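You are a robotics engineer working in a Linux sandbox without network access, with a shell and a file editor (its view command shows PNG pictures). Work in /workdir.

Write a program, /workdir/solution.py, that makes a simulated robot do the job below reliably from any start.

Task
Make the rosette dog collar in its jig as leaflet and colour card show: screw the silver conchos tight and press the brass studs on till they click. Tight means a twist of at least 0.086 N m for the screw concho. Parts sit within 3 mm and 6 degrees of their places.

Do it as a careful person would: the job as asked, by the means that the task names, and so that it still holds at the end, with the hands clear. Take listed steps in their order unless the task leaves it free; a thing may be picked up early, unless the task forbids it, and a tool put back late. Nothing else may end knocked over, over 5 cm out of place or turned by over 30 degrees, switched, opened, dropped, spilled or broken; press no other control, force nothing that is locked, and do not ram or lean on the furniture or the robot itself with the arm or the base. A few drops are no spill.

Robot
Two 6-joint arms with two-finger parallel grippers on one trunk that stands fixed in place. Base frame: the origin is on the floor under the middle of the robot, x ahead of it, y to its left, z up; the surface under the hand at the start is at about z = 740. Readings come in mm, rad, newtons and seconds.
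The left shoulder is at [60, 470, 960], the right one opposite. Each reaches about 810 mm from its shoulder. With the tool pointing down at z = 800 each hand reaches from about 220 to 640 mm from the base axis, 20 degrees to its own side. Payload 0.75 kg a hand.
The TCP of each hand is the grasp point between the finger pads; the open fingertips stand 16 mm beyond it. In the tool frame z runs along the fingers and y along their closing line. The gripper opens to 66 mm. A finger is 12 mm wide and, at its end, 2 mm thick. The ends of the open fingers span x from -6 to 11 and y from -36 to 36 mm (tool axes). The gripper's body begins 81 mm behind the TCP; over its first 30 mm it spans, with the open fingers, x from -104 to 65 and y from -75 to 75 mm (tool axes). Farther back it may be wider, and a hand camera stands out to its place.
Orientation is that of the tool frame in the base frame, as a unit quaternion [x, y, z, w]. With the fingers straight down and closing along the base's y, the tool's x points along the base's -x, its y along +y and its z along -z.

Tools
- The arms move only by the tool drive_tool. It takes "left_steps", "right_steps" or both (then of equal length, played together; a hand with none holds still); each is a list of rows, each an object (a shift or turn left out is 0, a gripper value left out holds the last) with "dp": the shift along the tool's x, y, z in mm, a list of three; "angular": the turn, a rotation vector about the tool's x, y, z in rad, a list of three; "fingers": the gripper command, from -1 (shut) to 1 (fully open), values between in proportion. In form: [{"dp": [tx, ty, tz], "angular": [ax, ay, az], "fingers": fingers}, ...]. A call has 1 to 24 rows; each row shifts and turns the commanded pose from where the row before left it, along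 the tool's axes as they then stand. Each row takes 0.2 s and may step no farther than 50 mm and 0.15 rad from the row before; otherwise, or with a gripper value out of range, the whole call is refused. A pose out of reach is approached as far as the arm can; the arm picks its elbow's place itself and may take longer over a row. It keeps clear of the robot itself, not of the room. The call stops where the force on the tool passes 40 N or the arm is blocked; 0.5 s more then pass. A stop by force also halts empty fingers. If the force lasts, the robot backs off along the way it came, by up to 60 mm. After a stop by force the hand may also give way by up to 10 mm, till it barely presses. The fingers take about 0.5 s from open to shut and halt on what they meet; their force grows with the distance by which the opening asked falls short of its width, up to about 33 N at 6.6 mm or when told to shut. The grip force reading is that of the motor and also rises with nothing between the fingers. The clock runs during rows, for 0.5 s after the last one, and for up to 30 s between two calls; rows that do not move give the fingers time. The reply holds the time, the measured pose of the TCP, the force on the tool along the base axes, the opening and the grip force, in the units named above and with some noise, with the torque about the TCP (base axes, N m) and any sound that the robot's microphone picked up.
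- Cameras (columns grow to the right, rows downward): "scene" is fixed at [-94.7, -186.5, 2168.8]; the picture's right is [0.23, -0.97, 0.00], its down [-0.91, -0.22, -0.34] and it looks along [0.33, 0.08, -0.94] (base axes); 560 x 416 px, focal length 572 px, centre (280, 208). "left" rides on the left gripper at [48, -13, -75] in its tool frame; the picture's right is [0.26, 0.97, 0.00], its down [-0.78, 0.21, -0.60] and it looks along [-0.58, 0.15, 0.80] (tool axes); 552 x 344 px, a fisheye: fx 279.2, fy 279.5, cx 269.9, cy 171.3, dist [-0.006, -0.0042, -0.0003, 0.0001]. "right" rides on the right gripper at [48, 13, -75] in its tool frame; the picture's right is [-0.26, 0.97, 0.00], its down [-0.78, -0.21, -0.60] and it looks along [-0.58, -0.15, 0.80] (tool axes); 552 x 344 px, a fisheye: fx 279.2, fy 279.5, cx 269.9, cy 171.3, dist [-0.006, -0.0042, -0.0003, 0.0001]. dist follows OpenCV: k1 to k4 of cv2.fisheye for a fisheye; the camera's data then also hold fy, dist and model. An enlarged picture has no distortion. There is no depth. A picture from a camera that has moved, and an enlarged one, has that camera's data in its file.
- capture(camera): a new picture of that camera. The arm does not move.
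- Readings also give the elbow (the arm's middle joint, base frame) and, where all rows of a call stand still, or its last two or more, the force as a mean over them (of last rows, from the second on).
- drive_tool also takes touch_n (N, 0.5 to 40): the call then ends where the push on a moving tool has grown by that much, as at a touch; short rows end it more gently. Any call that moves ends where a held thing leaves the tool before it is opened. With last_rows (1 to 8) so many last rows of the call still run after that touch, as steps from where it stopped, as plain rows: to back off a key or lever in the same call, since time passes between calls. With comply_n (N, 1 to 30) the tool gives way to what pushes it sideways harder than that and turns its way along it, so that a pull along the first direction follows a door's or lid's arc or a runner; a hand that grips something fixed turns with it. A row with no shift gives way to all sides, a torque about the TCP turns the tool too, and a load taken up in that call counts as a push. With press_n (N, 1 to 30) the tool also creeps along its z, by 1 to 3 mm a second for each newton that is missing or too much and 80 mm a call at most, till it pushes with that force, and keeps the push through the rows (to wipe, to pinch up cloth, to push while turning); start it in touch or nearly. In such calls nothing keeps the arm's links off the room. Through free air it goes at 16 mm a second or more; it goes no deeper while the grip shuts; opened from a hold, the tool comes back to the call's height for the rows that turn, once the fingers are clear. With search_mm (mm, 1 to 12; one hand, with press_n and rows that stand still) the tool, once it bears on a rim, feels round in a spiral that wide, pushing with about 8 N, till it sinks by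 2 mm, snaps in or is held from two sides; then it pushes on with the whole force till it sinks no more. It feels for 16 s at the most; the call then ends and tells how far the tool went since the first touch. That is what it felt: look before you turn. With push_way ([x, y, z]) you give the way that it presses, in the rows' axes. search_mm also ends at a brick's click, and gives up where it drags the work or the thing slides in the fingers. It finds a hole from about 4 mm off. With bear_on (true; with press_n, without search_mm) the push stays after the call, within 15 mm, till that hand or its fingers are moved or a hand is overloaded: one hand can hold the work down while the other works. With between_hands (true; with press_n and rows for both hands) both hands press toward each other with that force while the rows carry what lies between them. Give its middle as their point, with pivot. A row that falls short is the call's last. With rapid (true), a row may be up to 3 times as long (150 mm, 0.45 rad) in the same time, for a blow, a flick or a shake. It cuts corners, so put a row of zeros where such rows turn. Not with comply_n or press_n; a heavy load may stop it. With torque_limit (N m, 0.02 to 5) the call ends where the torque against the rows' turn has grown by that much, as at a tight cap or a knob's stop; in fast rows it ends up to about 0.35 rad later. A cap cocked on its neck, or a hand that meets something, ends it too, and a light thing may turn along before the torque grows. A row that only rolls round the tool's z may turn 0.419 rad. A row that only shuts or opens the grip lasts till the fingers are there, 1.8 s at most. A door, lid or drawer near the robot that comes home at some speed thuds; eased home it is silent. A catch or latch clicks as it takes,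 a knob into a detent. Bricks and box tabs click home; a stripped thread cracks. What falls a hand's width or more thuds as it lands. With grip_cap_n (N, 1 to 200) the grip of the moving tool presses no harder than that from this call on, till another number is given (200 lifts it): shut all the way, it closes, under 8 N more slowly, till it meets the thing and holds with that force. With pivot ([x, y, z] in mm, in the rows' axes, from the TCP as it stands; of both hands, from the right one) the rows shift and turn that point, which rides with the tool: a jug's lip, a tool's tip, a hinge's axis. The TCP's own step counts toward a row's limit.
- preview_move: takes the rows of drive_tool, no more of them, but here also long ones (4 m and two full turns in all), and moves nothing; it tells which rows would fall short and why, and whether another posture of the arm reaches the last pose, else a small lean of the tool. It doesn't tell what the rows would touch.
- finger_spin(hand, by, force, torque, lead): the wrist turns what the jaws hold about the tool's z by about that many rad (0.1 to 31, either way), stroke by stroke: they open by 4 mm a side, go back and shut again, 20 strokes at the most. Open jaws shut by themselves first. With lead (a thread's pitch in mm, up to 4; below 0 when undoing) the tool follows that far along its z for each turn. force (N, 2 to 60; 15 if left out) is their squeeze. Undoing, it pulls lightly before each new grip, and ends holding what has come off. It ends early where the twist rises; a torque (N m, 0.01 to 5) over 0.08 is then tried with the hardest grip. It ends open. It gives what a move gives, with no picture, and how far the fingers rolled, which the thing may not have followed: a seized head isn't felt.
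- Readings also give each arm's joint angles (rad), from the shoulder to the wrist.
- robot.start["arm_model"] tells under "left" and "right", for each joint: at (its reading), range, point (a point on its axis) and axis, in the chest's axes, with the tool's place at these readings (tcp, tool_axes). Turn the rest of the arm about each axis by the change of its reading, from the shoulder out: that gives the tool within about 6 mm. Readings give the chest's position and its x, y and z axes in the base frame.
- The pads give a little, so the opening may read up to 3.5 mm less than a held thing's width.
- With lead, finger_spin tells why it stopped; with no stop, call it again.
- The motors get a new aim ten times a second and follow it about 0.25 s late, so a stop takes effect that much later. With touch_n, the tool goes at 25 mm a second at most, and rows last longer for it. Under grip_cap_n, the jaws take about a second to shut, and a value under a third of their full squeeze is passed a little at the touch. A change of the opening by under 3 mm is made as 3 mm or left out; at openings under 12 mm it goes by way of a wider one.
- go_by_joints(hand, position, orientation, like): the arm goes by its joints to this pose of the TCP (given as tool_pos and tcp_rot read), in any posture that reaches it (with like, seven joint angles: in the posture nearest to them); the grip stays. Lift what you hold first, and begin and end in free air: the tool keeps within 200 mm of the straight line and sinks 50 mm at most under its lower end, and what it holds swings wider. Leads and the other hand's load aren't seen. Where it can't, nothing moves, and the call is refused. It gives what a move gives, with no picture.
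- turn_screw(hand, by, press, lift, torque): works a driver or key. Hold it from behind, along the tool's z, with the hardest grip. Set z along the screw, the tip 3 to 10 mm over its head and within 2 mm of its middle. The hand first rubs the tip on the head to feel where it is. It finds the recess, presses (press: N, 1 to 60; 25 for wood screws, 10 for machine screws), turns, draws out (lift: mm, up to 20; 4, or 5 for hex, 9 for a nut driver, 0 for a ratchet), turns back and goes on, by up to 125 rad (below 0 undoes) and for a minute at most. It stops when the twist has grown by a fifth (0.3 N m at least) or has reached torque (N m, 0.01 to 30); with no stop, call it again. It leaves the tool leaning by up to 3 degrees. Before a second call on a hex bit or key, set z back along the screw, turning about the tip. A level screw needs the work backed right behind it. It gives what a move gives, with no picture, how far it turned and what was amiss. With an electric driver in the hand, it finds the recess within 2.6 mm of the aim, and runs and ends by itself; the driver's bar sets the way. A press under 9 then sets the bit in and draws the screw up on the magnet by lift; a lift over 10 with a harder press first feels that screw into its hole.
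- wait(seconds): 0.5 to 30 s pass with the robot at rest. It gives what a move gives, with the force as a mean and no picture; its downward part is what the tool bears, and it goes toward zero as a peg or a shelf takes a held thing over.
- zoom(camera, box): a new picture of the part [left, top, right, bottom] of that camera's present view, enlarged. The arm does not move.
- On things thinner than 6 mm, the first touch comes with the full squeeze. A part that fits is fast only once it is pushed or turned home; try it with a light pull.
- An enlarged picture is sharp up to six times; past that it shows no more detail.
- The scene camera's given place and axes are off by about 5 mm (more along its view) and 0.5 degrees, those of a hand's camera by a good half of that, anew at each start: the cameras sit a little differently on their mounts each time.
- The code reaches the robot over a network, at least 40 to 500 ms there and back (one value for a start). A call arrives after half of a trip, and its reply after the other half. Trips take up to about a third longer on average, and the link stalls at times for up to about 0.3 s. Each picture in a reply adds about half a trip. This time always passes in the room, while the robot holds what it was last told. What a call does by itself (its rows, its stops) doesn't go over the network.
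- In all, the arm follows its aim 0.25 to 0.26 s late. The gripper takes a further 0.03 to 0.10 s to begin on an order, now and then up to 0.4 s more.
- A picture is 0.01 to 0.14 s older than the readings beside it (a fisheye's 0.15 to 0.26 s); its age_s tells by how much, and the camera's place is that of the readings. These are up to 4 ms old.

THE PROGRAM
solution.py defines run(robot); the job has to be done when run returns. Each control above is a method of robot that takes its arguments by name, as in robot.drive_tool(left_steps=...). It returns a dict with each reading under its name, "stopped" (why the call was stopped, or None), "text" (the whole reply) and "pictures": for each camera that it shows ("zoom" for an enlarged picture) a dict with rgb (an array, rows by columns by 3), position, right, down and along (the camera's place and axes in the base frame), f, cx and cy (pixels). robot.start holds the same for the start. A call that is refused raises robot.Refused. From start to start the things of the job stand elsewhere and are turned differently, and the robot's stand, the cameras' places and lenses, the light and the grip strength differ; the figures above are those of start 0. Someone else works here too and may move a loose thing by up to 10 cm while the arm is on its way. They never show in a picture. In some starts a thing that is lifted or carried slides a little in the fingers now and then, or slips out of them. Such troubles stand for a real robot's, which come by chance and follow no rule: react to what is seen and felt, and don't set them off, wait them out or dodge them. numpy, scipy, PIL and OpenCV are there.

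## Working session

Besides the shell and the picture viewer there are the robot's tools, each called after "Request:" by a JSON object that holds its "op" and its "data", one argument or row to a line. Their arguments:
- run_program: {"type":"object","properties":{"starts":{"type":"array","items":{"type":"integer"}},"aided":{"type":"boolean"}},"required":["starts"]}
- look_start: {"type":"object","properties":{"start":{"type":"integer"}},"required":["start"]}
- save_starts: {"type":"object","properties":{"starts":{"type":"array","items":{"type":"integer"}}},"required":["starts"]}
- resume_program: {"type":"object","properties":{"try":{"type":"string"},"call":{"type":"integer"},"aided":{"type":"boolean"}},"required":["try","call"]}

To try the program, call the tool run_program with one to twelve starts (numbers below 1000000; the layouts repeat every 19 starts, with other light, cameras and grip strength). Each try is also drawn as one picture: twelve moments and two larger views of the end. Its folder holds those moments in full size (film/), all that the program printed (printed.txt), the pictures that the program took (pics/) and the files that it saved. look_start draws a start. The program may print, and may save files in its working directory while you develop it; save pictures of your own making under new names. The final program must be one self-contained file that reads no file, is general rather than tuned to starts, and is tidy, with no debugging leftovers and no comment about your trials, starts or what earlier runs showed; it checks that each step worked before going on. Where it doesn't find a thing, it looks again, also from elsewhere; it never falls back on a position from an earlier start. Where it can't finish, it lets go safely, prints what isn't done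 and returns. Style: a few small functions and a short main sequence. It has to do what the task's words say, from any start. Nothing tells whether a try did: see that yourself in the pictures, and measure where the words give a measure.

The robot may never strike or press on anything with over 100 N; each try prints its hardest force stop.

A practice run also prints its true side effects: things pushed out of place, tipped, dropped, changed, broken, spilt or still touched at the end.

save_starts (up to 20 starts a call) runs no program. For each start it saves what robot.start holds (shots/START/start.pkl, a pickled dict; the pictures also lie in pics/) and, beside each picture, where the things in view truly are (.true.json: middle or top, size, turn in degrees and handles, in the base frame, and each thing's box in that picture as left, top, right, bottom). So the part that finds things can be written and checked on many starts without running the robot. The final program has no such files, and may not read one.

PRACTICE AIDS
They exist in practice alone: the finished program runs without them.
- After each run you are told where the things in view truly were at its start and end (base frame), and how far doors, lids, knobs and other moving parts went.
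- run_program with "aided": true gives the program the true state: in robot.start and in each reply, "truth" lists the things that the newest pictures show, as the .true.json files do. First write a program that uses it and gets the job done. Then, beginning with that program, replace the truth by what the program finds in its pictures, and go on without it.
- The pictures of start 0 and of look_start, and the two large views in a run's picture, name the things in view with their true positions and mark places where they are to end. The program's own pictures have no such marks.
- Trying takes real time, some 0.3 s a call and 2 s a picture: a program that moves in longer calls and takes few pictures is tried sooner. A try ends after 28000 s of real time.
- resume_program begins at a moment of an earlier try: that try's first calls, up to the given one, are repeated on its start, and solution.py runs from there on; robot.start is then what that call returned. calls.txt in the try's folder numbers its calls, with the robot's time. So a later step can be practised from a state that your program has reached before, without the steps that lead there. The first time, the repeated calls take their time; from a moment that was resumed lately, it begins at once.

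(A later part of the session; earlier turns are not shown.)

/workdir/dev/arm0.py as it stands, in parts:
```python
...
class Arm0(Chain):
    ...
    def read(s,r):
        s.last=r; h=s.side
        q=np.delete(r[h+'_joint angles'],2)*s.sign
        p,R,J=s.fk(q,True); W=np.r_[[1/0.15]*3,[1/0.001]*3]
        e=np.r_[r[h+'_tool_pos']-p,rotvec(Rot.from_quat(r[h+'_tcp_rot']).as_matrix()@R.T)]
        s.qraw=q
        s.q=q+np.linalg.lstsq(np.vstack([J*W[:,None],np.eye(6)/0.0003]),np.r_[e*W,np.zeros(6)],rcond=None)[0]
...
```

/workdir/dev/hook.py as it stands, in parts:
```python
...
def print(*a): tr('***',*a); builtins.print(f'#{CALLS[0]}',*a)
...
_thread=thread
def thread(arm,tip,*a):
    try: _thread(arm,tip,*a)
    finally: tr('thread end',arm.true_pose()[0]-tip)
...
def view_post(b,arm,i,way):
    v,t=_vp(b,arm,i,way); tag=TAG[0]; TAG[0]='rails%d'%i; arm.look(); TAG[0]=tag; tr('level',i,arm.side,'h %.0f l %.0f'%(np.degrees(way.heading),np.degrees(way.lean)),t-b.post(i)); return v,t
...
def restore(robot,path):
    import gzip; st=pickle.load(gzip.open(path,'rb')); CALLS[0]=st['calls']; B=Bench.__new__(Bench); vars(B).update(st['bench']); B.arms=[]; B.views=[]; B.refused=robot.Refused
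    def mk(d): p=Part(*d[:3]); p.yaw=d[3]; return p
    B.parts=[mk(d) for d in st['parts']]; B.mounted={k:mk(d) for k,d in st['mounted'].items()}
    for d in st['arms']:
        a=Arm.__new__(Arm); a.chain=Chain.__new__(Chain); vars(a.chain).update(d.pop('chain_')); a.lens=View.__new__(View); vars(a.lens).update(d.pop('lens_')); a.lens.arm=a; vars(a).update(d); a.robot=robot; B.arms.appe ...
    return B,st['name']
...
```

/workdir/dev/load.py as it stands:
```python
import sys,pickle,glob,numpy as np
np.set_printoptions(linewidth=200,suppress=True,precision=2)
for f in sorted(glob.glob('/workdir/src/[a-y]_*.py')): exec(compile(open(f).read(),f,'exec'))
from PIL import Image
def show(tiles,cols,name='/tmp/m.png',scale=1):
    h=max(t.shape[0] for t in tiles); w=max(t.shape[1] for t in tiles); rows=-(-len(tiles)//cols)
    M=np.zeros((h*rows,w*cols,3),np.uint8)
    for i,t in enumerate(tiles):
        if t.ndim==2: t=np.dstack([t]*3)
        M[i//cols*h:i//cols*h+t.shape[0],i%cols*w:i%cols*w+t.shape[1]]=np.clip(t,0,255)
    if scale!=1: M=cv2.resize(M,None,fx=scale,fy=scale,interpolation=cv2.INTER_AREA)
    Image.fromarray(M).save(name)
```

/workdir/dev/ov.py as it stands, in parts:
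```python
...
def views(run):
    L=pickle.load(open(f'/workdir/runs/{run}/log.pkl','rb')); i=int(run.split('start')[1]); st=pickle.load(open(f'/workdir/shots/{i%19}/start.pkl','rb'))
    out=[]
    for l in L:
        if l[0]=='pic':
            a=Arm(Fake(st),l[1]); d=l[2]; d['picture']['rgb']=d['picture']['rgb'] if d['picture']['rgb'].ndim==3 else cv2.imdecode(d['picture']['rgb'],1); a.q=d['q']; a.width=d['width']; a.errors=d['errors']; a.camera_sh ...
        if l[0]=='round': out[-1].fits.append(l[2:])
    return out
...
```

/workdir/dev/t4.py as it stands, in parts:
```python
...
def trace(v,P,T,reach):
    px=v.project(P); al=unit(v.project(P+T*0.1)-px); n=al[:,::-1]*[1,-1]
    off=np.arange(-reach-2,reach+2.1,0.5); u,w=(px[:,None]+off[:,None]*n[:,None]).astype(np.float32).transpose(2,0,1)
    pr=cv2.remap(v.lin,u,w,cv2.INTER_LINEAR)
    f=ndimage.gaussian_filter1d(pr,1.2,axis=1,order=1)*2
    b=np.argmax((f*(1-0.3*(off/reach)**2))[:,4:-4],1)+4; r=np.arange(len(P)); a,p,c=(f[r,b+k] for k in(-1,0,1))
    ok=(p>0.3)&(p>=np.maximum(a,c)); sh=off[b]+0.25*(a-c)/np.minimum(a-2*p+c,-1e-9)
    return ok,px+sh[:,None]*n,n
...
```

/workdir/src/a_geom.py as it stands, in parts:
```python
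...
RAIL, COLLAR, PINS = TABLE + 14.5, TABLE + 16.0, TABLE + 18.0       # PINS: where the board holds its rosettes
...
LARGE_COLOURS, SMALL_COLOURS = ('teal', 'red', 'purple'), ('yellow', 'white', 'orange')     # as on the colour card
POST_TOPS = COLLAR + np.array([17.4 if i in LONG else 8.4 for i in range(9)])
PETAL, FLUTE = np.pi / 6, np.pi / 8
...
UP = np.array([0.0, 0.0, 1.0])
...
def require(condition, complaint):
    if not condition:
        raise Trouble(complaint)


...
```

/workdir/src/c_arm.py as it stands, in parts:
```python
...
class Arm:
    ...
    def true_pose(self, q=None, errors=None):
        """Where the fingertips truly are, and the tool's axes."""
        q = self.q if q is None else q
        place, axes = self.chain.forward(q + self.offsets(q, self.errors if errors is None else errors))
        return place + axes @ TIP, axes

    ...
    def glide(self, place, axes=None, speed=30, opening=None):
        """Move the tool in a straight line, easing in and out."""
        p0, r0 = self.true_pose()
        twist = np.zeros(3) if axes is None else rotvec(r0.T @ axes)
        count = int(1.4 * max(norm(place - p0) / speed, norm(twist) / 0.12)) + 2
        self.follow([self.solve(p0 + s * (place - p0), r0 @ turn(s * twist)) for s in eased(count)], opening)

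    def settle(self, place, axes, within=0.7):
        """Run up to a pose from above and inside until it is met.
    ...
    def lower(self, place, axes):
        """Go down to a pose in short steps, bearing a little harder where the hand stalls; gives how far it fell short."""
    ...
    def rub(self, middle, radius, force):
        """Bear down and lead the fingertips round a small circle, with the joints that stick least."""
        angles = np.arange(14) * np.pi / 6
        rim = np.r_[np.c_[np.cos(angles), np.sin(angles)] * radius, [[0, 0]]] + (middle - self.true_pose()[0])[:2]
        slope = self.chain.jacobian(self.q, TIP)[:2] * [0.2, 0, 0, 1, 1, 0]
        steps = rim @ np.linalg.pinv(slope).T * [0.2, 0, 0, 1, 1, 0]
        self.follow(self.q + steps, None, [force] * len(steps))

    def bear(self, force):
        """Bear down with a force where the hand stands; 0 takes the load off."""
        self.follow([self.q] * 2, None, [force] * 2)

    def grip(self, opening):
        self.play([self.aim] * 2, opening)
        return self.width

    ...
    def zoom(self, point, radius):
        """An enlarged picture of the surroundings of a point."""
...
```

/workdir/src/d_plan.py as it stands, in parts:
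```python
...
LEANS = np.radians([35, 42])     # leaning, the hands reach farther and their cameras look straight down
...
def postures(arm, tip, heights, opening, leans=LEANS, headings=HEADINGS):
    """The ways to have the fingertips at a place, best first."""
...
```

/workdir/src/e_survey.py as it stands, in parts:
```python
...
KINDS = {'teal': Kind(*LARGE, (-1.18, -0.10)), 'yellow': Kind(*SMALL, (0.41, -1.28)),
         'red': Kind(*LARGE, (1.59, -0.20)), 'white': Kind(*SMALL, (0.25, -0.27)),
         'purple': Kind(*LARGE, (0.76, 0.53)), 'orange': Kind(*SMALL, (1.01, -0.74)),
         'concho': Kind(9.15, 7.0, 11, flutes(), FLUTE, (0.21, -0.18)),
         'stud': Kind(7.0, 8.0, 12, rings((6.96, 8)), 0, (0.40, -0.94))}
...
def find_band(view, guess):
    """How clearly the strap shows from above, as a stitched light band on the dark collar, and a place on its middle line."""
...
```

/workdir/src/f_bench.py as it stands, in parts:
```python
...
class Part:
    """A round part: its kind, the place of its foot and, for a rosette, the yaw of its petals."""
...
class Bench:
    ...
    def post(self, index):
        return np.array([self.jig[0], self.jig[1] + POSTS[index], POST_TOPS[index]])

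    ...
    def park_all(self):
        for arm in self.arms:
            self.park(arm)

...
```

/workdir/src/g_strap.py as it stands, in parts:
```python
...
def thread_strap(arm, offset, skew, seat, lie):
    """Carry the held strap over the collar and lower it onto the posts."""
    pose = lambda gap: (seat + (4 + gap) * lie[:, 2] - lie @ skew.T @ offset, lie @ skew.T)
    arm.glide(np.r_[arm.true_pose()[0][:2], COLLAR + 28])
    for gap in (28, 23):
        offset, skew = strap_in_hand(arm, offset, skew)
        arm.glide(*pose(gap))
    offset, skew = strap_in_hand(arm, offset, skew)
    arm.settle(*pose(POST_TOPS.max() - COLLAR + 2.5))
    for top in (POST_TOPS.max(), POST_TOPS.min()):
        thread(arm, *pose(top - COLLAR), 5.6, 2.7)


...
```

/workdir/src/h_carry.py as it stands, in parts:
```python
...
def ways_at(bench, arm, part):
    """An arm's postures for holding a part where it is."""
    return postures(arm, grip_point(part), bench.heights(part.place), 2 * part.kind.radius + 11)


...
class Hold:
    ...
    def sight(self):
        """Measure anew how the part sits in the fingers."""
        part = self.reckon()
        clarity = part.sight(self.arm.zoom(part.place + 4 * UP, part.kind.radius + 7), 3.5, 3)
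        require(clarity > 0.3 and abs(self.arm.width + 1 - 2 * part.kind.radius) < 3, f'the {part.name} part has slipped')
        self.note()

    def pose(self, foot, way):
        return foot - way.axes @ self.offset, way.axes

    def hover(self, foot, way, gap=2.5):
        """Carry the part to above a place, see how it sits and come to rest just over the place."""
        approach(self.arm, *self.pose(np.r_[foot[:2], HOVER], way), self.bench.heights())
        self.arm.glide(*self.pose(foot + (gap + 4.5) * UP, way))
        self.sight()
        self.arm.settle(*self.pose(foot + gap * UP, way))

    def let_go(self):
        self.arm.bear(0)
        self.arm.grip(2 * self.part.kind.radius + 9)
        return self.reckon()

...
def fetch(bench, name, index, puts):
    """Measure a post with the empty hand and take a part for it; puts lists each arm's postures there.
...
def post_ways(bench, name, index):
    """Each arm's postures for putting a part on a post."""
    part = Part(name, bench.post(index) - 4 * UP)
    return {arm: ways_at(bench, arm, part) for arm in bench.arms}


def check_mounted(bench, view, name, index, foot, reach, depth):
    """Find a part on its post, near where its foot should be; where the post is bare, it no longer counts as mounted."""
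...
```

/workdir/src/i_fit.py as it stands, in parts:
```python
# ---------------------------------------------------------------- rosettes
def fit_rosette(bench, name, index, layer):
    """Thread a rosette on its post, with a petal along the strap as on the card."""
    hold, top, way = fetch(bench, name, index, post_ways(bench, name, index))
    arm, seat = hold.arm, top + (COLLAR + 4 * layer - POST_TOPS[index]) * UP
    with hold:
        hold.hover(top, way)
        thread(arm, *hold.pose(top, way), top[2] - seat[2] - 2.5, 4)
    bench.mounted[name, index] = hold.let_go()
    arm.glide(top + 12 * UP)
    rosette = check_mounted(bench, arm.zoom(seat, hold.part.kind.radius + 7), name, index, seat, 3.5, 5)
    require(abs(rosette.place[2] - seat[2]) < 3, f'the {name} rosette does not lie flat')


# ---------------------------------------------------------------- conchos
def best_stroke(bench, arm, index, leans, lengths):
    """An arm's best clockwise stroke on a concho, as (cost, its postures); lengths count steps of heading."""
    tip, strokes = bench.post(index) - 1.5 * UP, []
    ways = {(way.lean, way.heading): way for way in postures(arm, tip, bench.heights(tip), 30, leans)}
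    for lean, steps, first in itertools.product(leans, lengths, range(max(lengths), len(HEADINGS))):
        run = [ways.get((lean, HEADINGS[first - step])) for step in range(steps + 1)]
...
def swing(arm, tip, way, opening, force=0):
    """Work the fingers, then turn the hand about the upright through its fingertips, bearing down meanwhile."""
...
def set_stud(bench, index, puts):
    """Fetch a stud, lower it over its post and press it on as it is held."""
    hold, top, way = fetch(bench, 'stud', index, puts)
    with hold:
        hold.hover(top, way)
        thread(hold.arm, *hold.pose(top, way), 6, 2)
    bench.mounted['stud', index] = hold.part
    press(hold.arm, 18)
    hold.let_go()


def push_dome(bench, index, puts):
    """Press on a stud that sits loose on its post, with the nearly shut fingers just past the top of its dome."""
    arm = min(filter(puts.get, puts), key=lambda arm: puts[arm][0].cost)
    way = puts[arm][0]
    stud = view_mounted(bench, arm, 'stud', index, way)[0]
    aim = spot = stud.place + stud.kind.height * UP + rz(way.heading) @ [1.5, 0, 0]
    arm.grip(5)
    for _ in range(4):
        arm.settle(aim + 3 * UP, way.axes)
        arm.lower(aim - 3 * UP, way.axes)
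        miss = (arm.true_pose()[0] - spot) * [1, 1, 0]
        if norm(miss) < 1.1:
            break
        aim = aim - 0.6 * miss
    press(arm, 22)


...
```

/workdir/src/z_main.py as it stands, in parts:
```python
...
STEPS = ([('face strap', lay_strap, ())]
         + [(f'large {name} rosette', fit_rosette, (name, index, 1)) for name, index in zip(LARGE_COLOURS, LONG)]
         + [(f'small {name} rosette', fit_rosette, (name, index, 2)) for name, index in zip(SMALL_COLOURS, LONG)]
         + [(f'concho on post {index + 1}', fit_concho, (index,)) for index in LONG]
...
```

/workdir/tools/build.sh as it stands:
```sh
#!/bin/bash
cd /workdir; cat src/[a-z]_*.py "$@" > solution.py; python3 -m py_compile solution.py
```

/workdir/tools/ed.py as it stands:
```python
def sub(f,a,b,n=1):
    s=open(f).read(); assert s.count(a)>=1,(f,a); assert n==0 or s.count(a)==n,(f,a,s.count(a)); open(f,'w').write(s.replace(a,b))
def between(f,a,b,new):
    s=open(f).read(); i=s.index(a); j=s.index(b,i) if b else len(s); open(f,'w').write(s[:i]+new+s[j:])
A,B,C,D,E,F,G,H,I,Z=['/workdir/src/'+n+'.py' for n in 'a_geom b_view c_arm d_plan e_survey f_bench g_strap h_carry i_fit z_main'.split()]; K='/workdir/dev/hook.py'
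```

```bash
cd /workdir; cp -r src bak/src_046; awk '/^#(19[0-9]|20[0-9]|21[0-9]) /' runs/046_start44/trace.txt | cut -c1-170; echo; awk '{n=substr($1,2)+0} n>=1100 && n<=1380' runs/046_start69/trace.txt | cut -c1-170
```

```text
#191 level 6 right h 102 l 35 [3.52 0.   2.1 ]
#191 post [ 482.84 -163.05  775.5 ] d [0.18 0.15 0.  ] c 0.78
#193 sight purple fish [301.94  33.21 741.63] d [-1.08  0.62 -7.37] yaw 5.0 c 0.89
#196 sight purple zoom [303.61  32.9  743.1 ] d [ 1.67 -0.31  1.48] yaw 5.0 c 0.96
#197 settle right 1 calls [-0.05 -0.91 -0.04] 0.1 deg q2 1.49
#200 lower by 3.0 in 3 [0.87 0.51 2.76]
#206 sight purple zoom [ 482.63 -161.52  782.8 ] d [0.25 1.23 0.34] yaw -0.8 c 0.85
#209 settle right 3 calls [0.17 0.37 0.81] 0.2 deg q2 1.45
#215 lower by 14.2 in 6 [ 0.   -0.    0.77]
#215 thread end [  0.    -0.   -10.13]
#219 sight purple zoom [ 483.87 -162.01  765.31] d [1.02 1.04 3.21] yaw 0.0 c 0.93
#219 sight purple zoom [ 483.87 -162.01  765.31] d [0. 0. 0.] yaw 0.0 c 0.93
#219 *** large purple rosette: the purple rosette does not lie flat

#1104 sight stud fish [ 406.98 -139.92  739.85] d [ 0.69  0.08 -0.15] yaw 0.0 c 0.91
#1108 level 3 left h -63 l 42 [ 3.16 -0.01 -3.9 ]
#1108 post [593.63 108.12 760.5 ] d [0.42 0.11 0.  ] c 0.84
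#1110 sight stud fish [ 406.97 -139.38  739.85] d [-0.01 -0.72 -0.15] yaw 0.0 c 0.91
#1113 sight stud zoom [ 406.77 -139.86  735.32] d [-0.21 -0.47 -4.53] yaw 0.0 c 0.95
#1117 settle left 4 calls [-0.23  0.15 -0.65] 0.2 deg q2 0.82
#1119 lower by 2.3 in 2 [-1.95  0.81 -2.75]
#1125 sight stud zoom [593.69 108.2  766.92] d [ 0.1  -0.14 -0.48] yaw 17.9 c 0.48
#1127 settle left 2 calls [ 0.4   0.48 -0.71] 0.3 deg q2 1.21
#1131 lower by 7.8 in 4 [ 1.28 -0.55  6.3 ]
#1132 RUB 1.2 [ 0.43 -0.21  0.09]
#1135 lower by 6.1 in 3 [ 1.49 -0.77  6.18]
#1136 RUB 2.2 [ 0.64 -0.47 -0.22]
#1139 lower by 5.8 in 3 [ 0.99 -0.72  5.9 ]
#1139 thread end [ 0.99 -0.72 -0.1 ]
#1141 LAY DOWN stud [400.04   0.   740.  ]
#1148 lower by 9.7 in 5 [ 0.48 -0.57  0.73]
#1150 *** stud on post 4: the part does not find its post
#1155 sight stud fish [400.95  -0.28 739.85] d [ 0.43 -0.71 -0.15] yaw 0.0 c 0.93
#1159 level 3 left h -63 l 35 [ 2.83 -0.03 -4.2 ]
#1159 post [593.29 107.86 760.2 ] d [ 0.41 -0.14  0.  ] c 0.86
#1161 sight stud fish [400.45  -0.23 739.85] d [ 0.75  0.06 -0.15] yaw 0.0 c 0.93
#1164 sight stud zoom [400.76  -0.23 735.91] d [ 0.31 -0.01 -3.94] yaw 0.0 c 0.98
#1165 settle left 1 calls [ 0.02 -0.19  0.03] 0.1 deg q2 1.37
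#1166 lower by 3.0 in 1 [-0.5  -0.08  0.16]
#1172 sight stud zoom [592.19 107.88 765.6 ] d [ 0.51 -1.1   0.38] yaw 33.1 c 0.48
#1176 settle left 4 calls [-0.32 -1.28 -0.68] 0.1 deg q2 1.09
#1181 lower by 7.8 in 5 [ 0.97 -0.93  4.31]
#1182 RUB 1.2 [ 0.42 -0.67 -1.73]
#1185 lower by 4.3 in 3 [ 1.18 -0.87  4.33]
#1186 RUB 2.2 [ 0.87 -0.87 -1.68]
#1189 lower by 4.3 in 3 [ 0.99 -0.9   4.3 ]
#1189 thread end [ 0.99 -0.9  -1.7 ]
#1191 LAY DOWN stud [400.04   0.   740.  ]
#1195 lower by 8.2 in 2 [-0.01  0.68  0.09]
#1197 *** stud on post 4: the part does not find its post
#1202 sight stud fish [400.12   0.79 739.87] d [ 0.03  0.18 -0.13] yaw 0.0 c 0.93
#1206 level 3 left h -63 l 35 [ 2.29 -0.03 -3.6 ]
#1206 post [592.75 107.79 760.8 ] d [ 0.41 -0.21  0.  ] c 0.85
#1208 sight stud fish [400.17   0.78 739.85] d [ 0.05 -0.01 -0.15] yaw 0.0 c 0.94
#1211 sight stud zoom [400.11   0.79 736.46] d [-0.06  0.01 -3.39] yaw 0.0 c 0.98
#1212 settle left 1 calls [0.44 0.35 0.23] 0.1 deg q2 1.38
#1213 lower by 3.2 in 1 [-0.31  0.11 -0.16]
#1219 sight stud zoom [592.25 108.31 768.2 ] d [-0.01  0.52  0.73] yaw 32.8 c 0.48
#1222 settle left 3 calls [-0.47  0.96 -0.98] 0.2 deg q2 1.10
#1227 lower by 7.5 in 5 [1.11 0.2  4.76]
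#1228 RUB 1.2 [ 0.77  0.39 -1.39]
#1231 lower by 4.6 in 3 [ 1.33 -0.05  4.81]
#1232 RUB 2.2 [ 1.65 -0.5  -1.48]
#1235 lower by 4.5 in 3 [ 1.32 -0.62  4.65]
#1235 thread end [ 1.32 -0.62 -1.35]
#1237 LAY DOWN stud [400.04   0.   740.  ]
#1242 lower by 8.6 in 3 [-0.01  0.07  0.05]
#1244 *** stud on post 4: the part does not find its post
#1249 sight stud fish [399.91   0.13 739.87] d [-0.23 -0.77 -0.13] yaw 0.0 c 0.93
#1253 level 3 left h -63 l 35 [ 2.13 -0.03 -4.2 ]
#1253 post [592.57 107.93 760.2 ] d [ 0.39 -0.07  0.  ] c 0.84
#1256 sight stud fish [400.22   0.02 739.87] d [ 0.31 -0.11 -0.13] yaw 0.0 c 0.93
#1259 sight stud zoom [399.78   0.14 736.47] d [-0.44  0.11 -3.4 ] yaw 0.0 c 0.98
#1261 settle left 2 calls [ 0.45 -0.33  0.87] 0.2 deg q2 1.38
#1263 lower by 3.9 in 2 [ 0.61 -0.32  0.46]
#1269 sight stud zoom [593.4  108.32 769.13] d [-0.01 -0.38  0.08] yaw 33.2 c 0.50
#1272 settle left 3 calls [ 0.62 -0.22  0.2 ] 0.2 deg q2 1.10
#1277 lower by 8.7 in 5 [ 1.13 -0.59  4.33]
#1278 RUB 1.2 [ 0.69 -0.55 -1.69]
#1281 lower by 4.3 in 3 [ 1.3  -0.69  4.28]
#1282 RUB 2.2 [ 0.76 -0.68 -1.77]
#1285 lower by 4.2 in 3 [ 1.43 -1.    4.16]
#1285 thread end [ 1.43 -1.   -1.84]
#1287 LAY DOWN stud [400.04   0.   740.  ]
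#1292 lower by 7.8 in 3 [ 0.34  0.07 -0.51]
#1294 *** stud on post 4: the part does not find its post
#1299 sight stud fish [400.52   0.02 739.85] d [ 0.6  -0.16 -0.15] yaw 0.0 c 0.93
#1303 level 3 left h -63 l 35 [ 2.66 -0.02 -3.6 ]
#1303 post [593.09 107.41 760.8 ] d [ 0.39 -0.6   0.  ] c 0.86
#1305 sight stud fish [400.35   0.33 739.85] d [-0.16  0.32 -0.15] yaw 0.0 c 0.93
#1308 sight stud zoom [400.45   0.26 736.33] d [ 0.09 -0.08 -3.52] yaw 0.0 c 0.98
#1309 settle left 1 calls [ 0.41  0.4  -0.7 ] 0.1 deg q2 1.38
#1310 lower by 2.3 in 1 [ 0.15 -0.44 -0.41]
#1316 sight stud zoom [593.22 106.15 769.38] d [ 0.12 -0.57  0.58] yaw 32.7 c 0.50
#1320 settle left 4 calls [-1.09  0.91 -0.52] 0.2 deg q2 1.10
#1324 lower by 8.0 in 4 [ 1.24 -0.33  3.93]
#1324 thread end [ 1.24 -0.33 -2.07]
#1325 bear 6 [594.71 106.56 760.57] [-0.9, 0.9, 10.5]
#1326 !!  ['heard: snap']
#1326 bear 10 [594.13 107.14 759.5 ] [-4.9, 1.0, 12.9]
#1329 ===== stud on post 6 t 2766 cpu 278
#1335 sight stud fish [ 624.76 -320.66  740.05] d [-0.29 -0.66  0.05] yaw 0.0 c 0.94
#1340 level 5 right h 51 l 42 [ 0.75 -0.02  0.3 ]
#1340 post [590.77  20.26 764.7 ] d [-0.02 -2.75  0.  ] c 0.81
#1344 sight stud fish [ 624.57 -320.79  739.91] d [-0.19 -0.13 -0.09] yaw 0.0 c 0.94
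#1347 sight stud zoom [ 623.38 -320.24  738.77] d [-1.19  0.55 -1.13] yaw 0.0 c 0.97
#1348 settle right 1 calls [-0.61  0.54  0.88] 0.5 deg q2 1.37
#1351 lower by 3.9 in 3 [-0.11  0.35  0.21]
#1358 sight stud zoom [589.3   18.84 766.81] d [-0.82  0.21 -0.49] yaw -15.2 c 0.47
#1360 settle right 2 calls [-0.55 -0.36 -0.54] 0.3 deg q2 0.77
#1365 lower by 8.0 in 5 [0.04 0.8  1.54]
#1365 thread end [ 0.04  0.8  -4.46]
#1366 bear 6 [591.81  21.   762.6 ] [10.2, 7.7, 10.8]
#1367 bear 10 [591.09  20.18 762.61] [-4.7, -4.2, 14.5]
#1368 bear 14 [590.82  20.02 762.29] [17.9, 15.6, 14.7]
#1369 !! stopped in row 3 (right hand): the force on the tool passed its limit at 40 N (the readings are from after the stop); the commanded pose is now the me ['heard: s
#1369 *** stud on post 6: stopped in row 3 (right hand): the force on the tool passed its limit at 40 N (the readings are from after the stop); the commanded pose is now 
#1372 ===== stud on post 8 t 2843 cpu 283
#1374 sight stud fish [ 511.46 -186.97  739.87] d [ 0.73 -0.8  -0.13] yaw 0.0 c 0.93
#1378 level 7 right h 60 l 35 [-0.15  0.01 -0.6 ]
#1378 post [589.68 -62.44 763.8 ] d [-0.21 -2.98  0.  ] c 0.87
#1380 sight stud fish [ 511.26 -187.12  739.86] d [-0.2  -0.15 -0.14] yaw 0.0 c 0.92
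```

```bash
cd /workdir && awk '{n=substr($1,2)+0} (n>=1195 && n<=1400)' runs/046_start48/trace.txt | grep -v "fish" | cut -c1-150; echo; awk '{n=substr($1,2)+0} (n>=183 && n<=235) || (n>=955 && n<=990)' runs/046_start45/trace.txt | cut -c1-150
```

```text
#1197 lower by 4.1 in 3 [ 0.48 -0.47  0.46]
#1203 sight stud zoom [578.49  15.71 771.19] d [-0.23  0.26  0.94] yaw 78.3 c 0.54
#1208 settle left 5 calls [-0.26  0.51  0.09] 0.2 deg q2 0.88
#1214 lower by 8.6 in 6 [ 0.56 -0.04  3.11]
#1214 thread end [ 0.56 -0.04 -2.89]
#1215 bear 6 [580.03  14.38 761.71] [-1.3, 1.0, 9.3]
#1216 bear 10 [579.26  15.07 761.55] [-4.8, 3.1, 12.9]
#1217 bear 14 [579.1   15.62 761.02] [22.9, -20.1, 13.3]
#1218 !! stopped in row 3 (left hand): the force on the tool passed its limit at 40 N (the readings are from after the stop); the commanded pose is no
#1218 *** stud on post 4: stopped in row 3 (left hand): the force on the tool passed its limit at 40 N (the readings are from after the stop); the com
#1221 ===== stud on post 6 t 2576 cpu 265
#1231 level 5 right h 60 l 35 [ 2.4  -0.02 -1.2 ]
#1231 post [583.55 -71.59 763.2 ] d [ 0.62 -0.78  0.  ] c 0.73
#1236 sight stud zoom [ 405.46 -213.56  741.92] d [1.82 0.73 1.92] yaw 0.0 c 0.90
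#1241 settle right 5 calls [ 0.87  0.35 -0.06] 0.2 deg q2 1.69
#1242 lower by 2.9 in 1 [ 0.33  0.83 -0.7 ]
#1248 sight stud zoom [583.94 -71.92 769.55] d [ 1.1  -0.33 -0.45] yaw -60.0 c 0.50
#1253 settle right 5 calls [-0.48  1.41  0.17] 0.0 deg q2 1.04
#1257 lower by 8.7 in 4 [0.57 1.32 5.08]
#1258 RUB 1.2 [ 0.54  1.22 -0.95]
#1261 lower by 5.1 in 3 [1.77 1.48 4.47]
#1262 RUB 2.2 [ 1.4   1.16 -1.38]
#1265 lower by 4.6 in 3 [1.88 1.68 4.53]
#1265 thread end [ 1.88  1.68 -1.47]
#1267 LAY DOWN stud [390.54 -50.   740.  ]
#1274 lower by 9.2 in 5 [1.33 1.04 5.58]
#1276 *** stud on post 6: the part does not find its post
#1285 level 5 right h 60 l 35 [ 1.65 -0.   -0.3 ]
#1285 post [582.83 -71.36 764.1 ] d [ 0.65 -0.57  0.  ] c 0.73
#1290 sight stud zoom [393.28 -50.78 741.9 ] d [1.55 0.73 2.05] yaw 0.0 c 0.96
#1292 settle right 2 calls [-0.11 -0.19 -0.69] 0.2 deg q2 1.47
#1293 lower by 2.3 in 1 [-0.36 -0.68 -0.1 ]
#1299 sight stud zoom [583.79 -70.49 770.13] d [ 1.57  0.54 -0.73] yaw -47.9 c 0.52
#1304 settle right 5 calls [-0.65 -1.06  0.15] 0.3 deg q2 1.06
#1310 lower by 8.7 in 6 [1.62 0.86 2.77]
#1310 thread end [ 1.62  0.86 -3.23]
#1311 bear 6 [582.62 -71.22 764.15] [1.4, 1.5, 12.2]
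#1312 !!  ['heard: snap']
#1312 bear 10 [582.07 -71.55 763.08] [-6.0, -3.6, 13.1]
#1315 ===== stud on post 8 t 2730 cpu 273
#1322 level 7 right h 69 l 35 [ 2.05 -0.01 -0.9 ]
#1322 post [ 583.29 -153.18  763.5 ] d [0.7  0.12 0.  ] c 0.76
#1328 sight stud zoom [ 449.36 -162.86  741.54] d [1.48 0.11 1.63] yaw 0.0 c 0.93
#1329 settle right 1 calls [-0.16  0.3   1.19] 0.1 deg q2 1.56
#1330 lower by 4.2 in 1 [-0.36  0.45 -0.24]
#1336 sight stud zoom [ 585.05 -153.7   771.1 ] d [ 1.61 -0.14  1.  ] yaw -36.1 c 0.49
#1338 settle right 2 calls [-0.43  0.03 -1.03] 0.2 deg q2 1.24
#1342 lower by 7.5 in 4 [1.36 0.57 4.36]
#1343 RUB 1.2 [ 0.66  0.26 -1.68]
#1346 lower by 4.3 in 3 [1.26 0.77 4.23]
#1347 RUB 2.2 [ 1.06  0.24 -1.7 ]
#1350 lower by 4.3 in 3 [1.61 0.78 4.16]
#1350 thread end [ 1.61  0.78 -1.84]
#1352 LAY DOWN stud [390.54 -50.   740.  ]
#1358 lower by 7.8 in 4 [ 2.19 -0.42  5.11]
#1360 *** stud on post 8: the part does not find its post
#1369 level 7 right h 69 l 35 [ 1.55 -0.   -0.6 ]
#1369 post [ 582.77 -153.25  763.8 ] d [0.68 0.05 0.  ] c 0.77
#1374 sight stud zoom [393.01 -51.1  741.88] d [1.46 0.68 2.01] yaw 0.0 c 0.96
#1376 settle right 2 calls [0.38 0.88 0.48] 0.1 deg q2 1.46
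#1377 lower by 3.5 in 1 [ 0.62 -0.15  0.71]
#1383 sight stud zoom [ 583.9  -152.62  772.79] d [1.7  0.59 0.55] yaw -39.1 c 0.50
#1387 settle right 4 calls [-0.54 -0.49  2.24] 0.4 deg q2 1.24
#1394 lower by 10.7 in 7 [1.65 1.04 4.17]
#1395 RUB 1.2 [ 1.15  0.29 -1.96]
#1398 lower by 4.0 in 3 [1.61 1.26 3.71]
#1398 thread end [ 1.61  1.26 -2.29]
#1399 bear 6 [ 582.43 -153.05  763.84] [-0.2, -0.1, 9.9]
#1400 !!  ['heard: snap']
#1400 bear 10 [ 582.38 -153.27  763.18] [-2.8, -1.0, 14.9]

#184 level 6 right h 87 l 35 [ 1.88 -0.01 -1.5 ]
#184 post [ 533.73 -117.41  771.9 ] d [-0.58 -3.15  0.  ] c 0.66
#186 sight purple fish [344.49 -25.28 738.21] d [ -0.98   0.28 -10.79] yaw 0.0 c 0.89
#189 sight purple zoom [345.19 -25.42 739.27] d [ 0.7  -0.14  1.06] yaw 0.0 c 0.95
#190 settle right 1 calls [ 0.13 -0.77 -0.5 ] 0.2 deg q2 1.51
#194 lower by 2.5 in 4 [0.44 0.6  1.23]
#196 !! stopped in row 3 (right hand): the held thing left the tool; the commanded pose is now the measured one []
#197 *** large purple rosette: stopped in row 3 (right hand): the held thing left the tool; the commanded pose is now the measured one
#208 sight purple fish [348.22 -13.73 738.23] d [ -0.86   0.36 -10.77] yaw 10.0 c 0.89
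#212 level 6 right h 87 l 35 [ 1.59  0.01 -1.5 ]
#212 post [ 533.47 -117.49  771.9 ] d [-0.55 -3.25  0.  ] c 0.70
#215 sight purple fish [347.72 -13.61 737.75] d [ -1.34   0.87 -11.25] yaw 10.0 c 0.89
#218 sight purple zoom [348.32 -13.48 739.38] d [0.6  0.14 1.63] yaw 10.0 c 0.95
#219 settle right 1 calls [-0.62 -0.69 -0.34] 0.3 deg q2 1.65
#223 lower by 2.7 in 4 [0.7  0.46 1.12]
#229 sight purple zoom [ 534.15 -117.34  779.64] d [ 0.11  0.25 -0.15] yaw 1.2 c 0.86
#230 settle right 1 calls [-0.16  0.36  0.26] 0.1 deg q2 1.26
#955 sight concho zoom [ 535.78 -117.08  768.48] d [ 0.02 -0.05 -0.07] yaw 15.0 c 0.92
#955 sight concho zoom [ 535.78 -117.09  768.48] d [-0.   -0.01 -0.  ] yaw 15.0 c 0.91
#958 sight concho zoom [ 535.8  -117.27  768.42] d [ 0.02 -0.18 -0.06] yaw 3.7 c 0.91
#958 sight concho zoom [ 535.8  -117.27  768.42] d [ 0. -0.  0.] yaw 3.7 c 0.91
#961 sight concho zoom [ 535.61 -117.08  768.35] d [-0.19  0.2  -0.06] yaw 15.0 c 0.93
#961 sight concho zoom [ 535.61 -117.07  768.35] d [-0.  0. -0.] yaw 15.0 c 0.93
#964 sight concho zoom [ 535.59 -117.03  768.29] d [-0.02  0.05 -0.06] yaw 1.9 c 0.92
#964 sight concho zoom [ 535.59 -117.03  768.29] d [ 0. -0.  0.] yaw 1.9 c 0.92
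#967 sight concho zoom [ 535.75 -117.01  768.29] d [0.16 0.02 0.  ] yaw 13.1 c 0.92
#967 sight concho zoom [ 535.75 -117.01  768.29] d [-0. -0. -0.] yaw 13.1 c 0.91
#970 sight concho zoom [ 535.73 -116.82  768.1 ] d [-0.02  0.19 -0.19] yaw 1.9 c 0.94
#970 sight concho zoom [ 535.72 -116.82  768.04] d [-0.01  0.01 -0.06] yaw 1.9 c 0.93
#971 !! stopped in row 13 (right hand): the held thing left the tool; the commanded pose is now the measured one []
#971 *** concho on post 7: stopped in row 13 (right hand): the held thing left the tool; the commanded pose is now the measured one
#977 sight purple zoom [ 532.59 -115.43  758.62] d [ 0.15 -1.18 -1.38] yaw 25.0 c 0.59
#978 level 6 right h 51 l 35 [ 0.15 -1.18 -1.38]
#978 sight concho zoom [ 533.15 -116.02  768.13] d [ 0.56 -0.59 -1.38] yaw 7.5 c 0.94
#978 sight concho zoom [ 533.15 -116.02  768.13] d [ 0. -0.  0.] yaw 7.5 c 0.93
#981 sight purple zoom [ 534.82 -116.46  758.95] d [ 2.39 -2.21 -1.05] yaw 25.0 c 0.59
#982 level 6 right h 108 l 35 [ 2.39 -2.21 -1.05]
#982 sight concho zoom [ 535.38 -117.03  768.47] d [ 0.56 -0.57 -1.38] yaw 7.5 c 0.92
#982 sight concho zoom [ 535.38 -117.03  768.47] d [ 0. -0.  0.] yaw 7.5 c 0.92
#985 settle right 2 calls [-0.25 -0.09 -0.72] 0.1 deg q2 0.92
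#988 sight concho zoom [ 535.5  -116.87  767.98] d [ 0.12  0.16 -0.49] yaw 5.6 c 0.91
#988 sight concho zoom [ 535.5  -116.87  767.98] d [ 0. -0.  0.] yaw 5.6 c 0.90
```

```bash
cd /workdir && cat dev/ov.py; cat > dev/t50.py <<'EOF'
__name__='x'; exec(open('/workdir/dev/ov.py').read())
V=[v for v in views('046_start44') if v.call in (190,191,206,219)]
for v in V: print(v.call,v.tag,v.fisheye,v.eye,v.tip)
Z=[v for v in V if not v.fisheye]
v=Z[0]
for dz in (-3,0,3,5): print(dz,find_band(v,np.array([479.14,-163.2,760.+dz])))
show([v.rgb for v in Z],3)
EOF
python3 dev/t50.py; grep -E "level|long jig" runs/046_start44/trace.txt
```

```text
# python3 dev/ov.py run calls|tag=..|post [size] : pictures with the fitted outlines drawn
exec(open('/workdir/dev/load.py').read())
class Fake:
    def __init__(s,start): s.start=start
def views(run):
    L=pickle.load(open(f'/workdir/runs/{run}/log.pkl','rb')); i=int(run.split('start')[1]); st=pickle.load(open(f'/workdir/shots/{i%19}/start.pkl','rb'))
    out=[]
    for l in L:
        if l[0]=='pic':
            a=Arm(Fake(st),l[1]); d=l[2]; d['picture']['rgb']=d['picture']['rgb'] if d['picture']['rgb'].ndim==3 else cv2.imdecode(d['picture']['rgb'],1); a.q=d['q']; a.width=d['width']; a.errors=d['errors']; a.camera_shift=d['shift']; a.table_tint=d.get('tint'); v=View(d['picture'],a); v.tag=d['tag']; v.call=d['call']; v.fits=[]; v.truth=d['truth']; out.append(v)
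        if l[0]=='round': out[-1].fits.append(l[2:])
    return out
def draw(v,size=400):
    im=v.rgb.copy()
    for g,o,yaw,(c,p) in v.fits:
        for u in v.project(p+o[0][::2]@rz(yaw or 0).T): cv2.circle(im,tuple(int(round(k)) for k in u),1 if not v.fisheye else 0,(0,255,0),-1)
    im=cv2.resize(im,None,fx=size/552,fy=size/552,interpolation=cv2.INTER_AREA)
    cv2.putText(im,f'{v.call} {v.tag} '+' '.join('%.2f'%f[3][0] for f in v.fits),(4,14),0,.5,(255,255,255),1); return im
if __name__=='__main__':
    tiles=[]; size=int(sys.argv[3]) if len(sys.argv)>3 else 400
    for run in sys.argv[1].split(','):
        for v in views(run):
            w=sys.argv[2]
            if (w=='post' and any(len(f[1][0])==144 and f[1][0][0,0]<1 for f in v.fits)) or (w.startswith('tag=') and v.tag in w[4:].split(',')) or str(v.call) in w.split(','): tiles.append(draw(v,size))
    print(len(tiles)); n=1640//size; show(tiles[:n*n],n)
190 large purple rosette False [ 480.57 -162.99  900.17] [ 465.87 -151.73  793.79]
191 rails6 True [ 480.57 -163.08  899.97] [ 465.87 -151.73  793.79]
206 large purple rosette False [ 497.14 -172.25  890.89] [ 481.97 -161.14  784.29]
219 large purple rosette False [ 498.7  -173.57  895.3 ] [ 482.85 -162.39  786.21]
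-3 (np.float32(0.9782844), array([ 482.64, -163.19,  762.1 ]))
0 (np.float32(0.9784362), array([ 482.66, -163.2 ,  762.1 ]))
3 (np.float32(0.9776791), array([ 482.63, -163.2 ,  762.4 ]))
5 (np.float32(0.9782148), array([ 482.66, -163.2 ,  762.3 ]))
#57 long jig [482.68 -78.34 759.67] d [ 3.53 -0.13  3.67] [-0.13  0.   -0.02] c 0.66
#96 level 2 left h -9 l 35 [-0.86 -0.02 -1.8 ]
#131 level 4 left h -39 l 35 [-0.47 -0.01 -1.5 ]
#191 level 6 right h 102 l 35 [3.52 0.   2.1 ]
```

View /tmp/m.png

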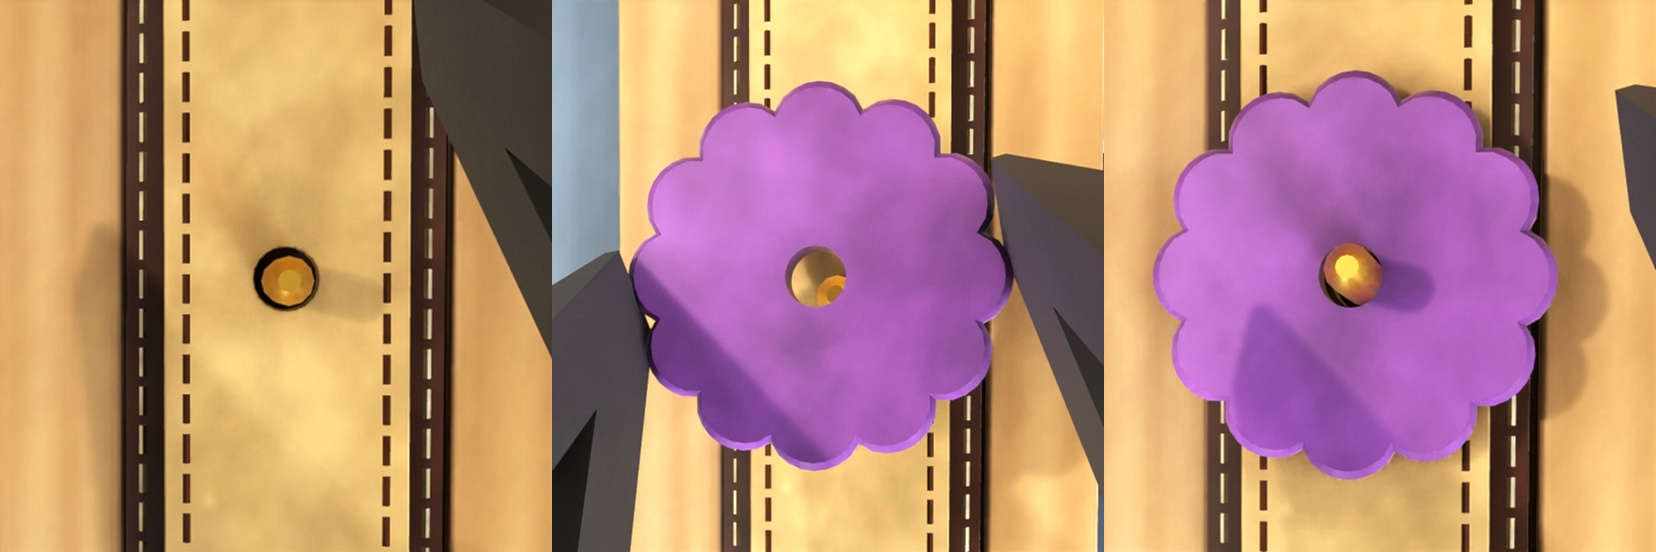

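```bash
cd /workdir && cat > dev/t51.py <<'EOF'
import sys,re,glob,numpy as np
np.set_printoptions(linewidth=200,suppress=True,precision=1)
A={'large':[],'small':[],'stud':[]}
for run in sys.argv[1:]:
  for f in sorted(glob.glob(f'/workdir/runs/{run}*/trace.txt')):
    title=''; o={'large':[],'small':[],'stud':[]}; after=False
    for l in open(f):
        if '=====' in l: title=l.split()[2]; after=False
        m=re.search(r'level \d (\w)',l)
        if m: side=m[1]
        m=re.search(r'thread end \[(.*)\]',l)
        if m and title=='stud': z=float(m[1].split()[2]); o['stud'].append('%s%.1f'%(side,z)); A['stud'].append(z)
        if m: after=True
        m=re.search(r'sight \w+ zoom .* d \[(.*?)\]',l)
        if m and after and title in('large','small'): z=float(m[1].split()[2]); o[title].append('%s%.1f'%(side,z)); A[title].append(z); after=False
    print(f.split('/')[3],' | '.join(' '.join(v) for v in o.values()))
for k,v in A.items(): print(k,np.mean(v).round(2),np.std(v).round(2),min(v),max(v))
EOF
python3 dev/t51.py 045 046
```

```text
045_start39 l0.1 l0.0 l0.1 | l1.2 l1.4 l1.0 | l-2.9 l-2.6 r-2.2 l-2.4 r-2.1 l-2.9
045_start49 l-0.1 l-0.3 l0.5 | l1.9 l1.2 l0.5 | l-3.1 l-2.9 l-3.3 r-3.3 r-3.7 r-3.3
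045_start50 l-0.5 l-0.8 l-0.6 | l0.9 l1.9 l0.2 | 
045_start51 l0.1 l-0.2 l-0.1 | l1.9 l1.9 l0.1 | l-2.8 l-2.0 l-3.1 r-3.4 r-2.8 r-2.2
045_start52 l0.2 l-0.4 l-0.1 | l1.9 l2.3 l0.4 | l-3.4 l-3.1 l-3.4 r-2.7 r-3.2 r-3.5
045_start53 l0.2 l-1.0 l0.2 | l1.5 l1.6 l0.5 | l-2.3 l-2.7 l-2.4 r-2.5 r-3.7 r-2.9
046_start41 l0.1 l0.9 r0.0 | l1.6 l1.6 r0.6 | l-3.5 l-3.0 r-3.8 r-3.7 r-3.2 r-2.8
046_start43 l0.0 l0.4 r0.3 | l1.5 l2.1 r0.8 | l-2.9 l-3.1 l-2.8 r-4.0 r-4.3 r-2.9
046_start44 l-0.1 l0.3 r3.2 |  | 
046_start45 l0.4 l0.4 r1.1 | l1.5 l1.8 r1.1 | l-3.0 l-3.0 r-2.4 r-3.3 r-2.0 r-2.5
046_start47 l0.7 l0.1 r0.8 | l2.0 l2.1 r0.8 | l-3.0 l-2.5 l-3.2 r-2.9 r-2.8 r-2.8
046_start48 l-0.0 l0.5 r0.1 | l1.7 l2.7 r1.9 | l-2.8 l-2.7 l-2.9 r-1.5 r-3.2 r-1.8 r-2.3 r-3.1
046_start54 l1.8 l-0.1 l-0.2 | l2.8 l1.4 l0.5 | l-2.7 l-2.1 l-2.4 r-4.0 r-2.5 r-2.7
046_start69 l-0.1 l-0.5 l-0.2 | l1.4 l2.5 l-0.2 | l-2.1 l-2.2 l-0.1 l-1.7 l-1.4 l-1.8 l-2.1 r-4.5 r-3.2 r-3.5
large 0.17 0.69 -1.02 3.21
small 1.4 0.72 -0.21 2.77
stud -2.81 0.68 -4.46 -0.1
```

```bash
cd /workdir && python3 - <<'EOF'
exec(open('tools/ed.py').read())
between(D,"def thread(",None,'''def thread(arm, tip, axes, depth, sure, least):
    """Lower a held thing's hole over a post, whose top it meets at this pose; unless it surely sinks, rub round for it."""
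    for radius in (0, 1.2, 2.2):
        if radius:
            arm.rub(tip, radius, 3)
        sunk = depth - arm.lower(tip - depth * UP, axes)
        if sunk > sure:
            return
    require(sunk > least, 'the part does not find its post')
''')
sub(G,"5.6, 2.7)","5.6, 2.7, 2.2)")
sub(I,"thread(hold.arm, *hold.pose(top, way), 6, 2)","thread(hold.arm, *hold.pose(top, way), 6, 2, 0.8)")
between(I,"def fit_rosette(","\n\n# ---------------------------------------------------------------- conchos",'''def fit_rosette(bench, name, index, layer):
    """Thread a rosette on its post, with a petal along the strap as on the card; push it down if it hangs."""
    puts, drop = post_ways(bench, name, index), POST_TOPS[index] - LAYERS[layer]
    if (name, index) in bench.mounted:
        arm, way = easiest(puts)
        top = view_post(bench, arm, index, way)[1]
    else:
        hold, top, way = fetch(bench, name, index, puts)
        with hold:
            hold.hover(top, way)
            thread(hold.arm, *hold.pose(top, way), drop - 1.5, 4, 3)
        arm, bench.mounted[name, index] = hold.arm, hold.let_go()
    seat = top - drop * UP
    arm.glide(top + 12 * UP)
    rosette = check_mounted(bench, arm.zoom(seat, KINDS[name].radius + 7), name, index, seat + 3 * UP, 3.5, 8)
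    if rosette.place[2] > seat[2] + 2:
        arm.glide(top + 4 * UP, opening=15)
        require(arm.lower(seat + 3 * UP, way.axes) < 4, f'the {name} rosette does not lie flat')
''')
sub(A,"POST_TOPS = COLLAR","LAYERS = COLLAR + np.array([4, 8.8])       # where large and small rosettes lie\nPOST_TOPS = COLLAR")
sub(Z,"(name, index, 1)","(name, index, 0)"); sub(Z,"(name, index, 2)","(name, index, 1)")
sub(H,'''    """Each arm's postures for putting a part on a post."""
    part = Part(name, bench.post(index) - 4 * UP)
    return {arm: ways_at(bench, arm, part) for arm in bench.arms}
''','''    """Each arm's postures for putting a part on a post; for pressing on a stud, the elbow should be well bent."""
    part = Part(name, bench.post(index) - 4 * UP)
    puts = {arm: ways_at(bench, arm, part) for arm in bench.arms}
    require(any(puts.values()), f'no hand reaches post {index + 1}')
    bend = min(1.0, max(way.q[2] for ways in puts.values() for way in ways) - 0.08) if name == 'stud' else 0
    return {arm: [way for way in ways if way.q[2] > bend] for arm, ways in puts.items()}


def easiest(puts):
    """The best arm and posture among each arm's postures."""
    return min(((arm, ways[0]) for arm, ways in puts.items() if ways), key=lambda choice: choice[1].cost)
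''')
sub(I,'''    arm = min(filter(puts.get, puts), key=lambda arm: puts[arm][0].cost)
    way = puts[arm][0]
''','''    arm, way = easiest(puts)
''')
EOF
cat > dev/e30.py <<'EOF'

def report(B,i):
    T=[t for t in TRUTH[0] if abs(t['centre'][0]-B.jig[0])<9 and abs(t['centre'][1]-B.post(i)[1])<9 and 'strap' not in t['name']]
    return [(t['name'][:5],t['centre'],t['yaw'],t['tilt']) for t in T]
def main(robot):
    B,name=restore(robot,STATE)
    for index,name,layer,steps in ((6,'orange',1,3),(6,'purple',0,3),(4,'white',1,2)):
        part=B.mounted[name,index]
        strokes=[(*best_stroke(B,arm,index,LEANS,(steps,)),arm) for arm in B.arms]
        _,run,arm=min(strokes,key=lambda s:s[0]); first,last=run[0],run[-1]
        view,top=view_post(B,arm,index,first); seat=top+(LAYERS[layer]-POST_TOPS[index])*UP
        r=Part(name,seat); r.sight(view,3,2); r.sight(view,1,1); print(name,'seen',r.place,seat,np.degrees(r.yaw),report(B,index),np.degrees(first.heading))
        size=2*r.kind.radius; tip=np.r_[r.place[:2],seat[2]+1]
        arm.glide(top+4*UP,opening=size+6)
        arm.settle(tip+4*UP,first.axes,1.0); gap=arm.lower(tip,first.axes); arm.bear(0); w=arm.grip(0)
        print('gap',gap,'w',w,arm.true_pose()[0]-tip)
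        swing(arm,arm.true_pose()[0],last,None,0.01); print(arm.true_pose()[0]-tip,arm.reply[arm.side+'_wrist_torque'],arm.width)
        arm.grip(size+6); arm.glide(top+12*UP); view=arm.zoom(seat,25); r.yaw=None; r.sight(view,3,2); r.sight(view,1,1); print(name,'after',r.place,np.degrees(r.yaw),report(B,index))
    B.park_all()
EOF
ls runs/046_start54/state*; grep "=====" runs/046_start54/trace.txt | sed -n 9,13p
```

```text
runs/046_start54/state0.pkl
runs/046_start54/state1022.pkl
runs/046_start54/state1078.pkl
runs/046_start54/state1136.pkl
runs/046_start54/state128.pkl
runs/046_start54/state163.pkl
runs/046_start54/state199.pkl
runs/046_start54/state233.pkl
runs/046_start54/state269.pkl
runs/046_start54/state309.pkl
runs/046_start54/state449.pkl
runs/046_start54/state53.pkl
runs/046_start54/state625.pkl
runs/046_start54/state795.pkl
runs/046_start54/state857.pkl
runs/046_start54/state894.pkl
runs/046_start54/state91.pkl
runs/046_start54/state960.pkl
#309 ===== concho on post 3 t 603 cpu 79
#449 ===== concho on post 5 t 971 cpu 113
#625 ===== concho on post 7 t 1430 cpu 155
#795 ===== stud on post 1 t 1834 cpu 196
#857 ===== stud on post 2 t 1929 cpu 201
```

```bash
cd /workdir && echo "STATE='/workdir/runs/046_start54/state795.pkl'" > dev/_s.py && tools/build.sh dev/hook.py dev/_s.py dev/e30.py && python3 tools/lint.py 2>&1 | grep -v unused | head -5
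```

```text
lines 1515 long 3
```

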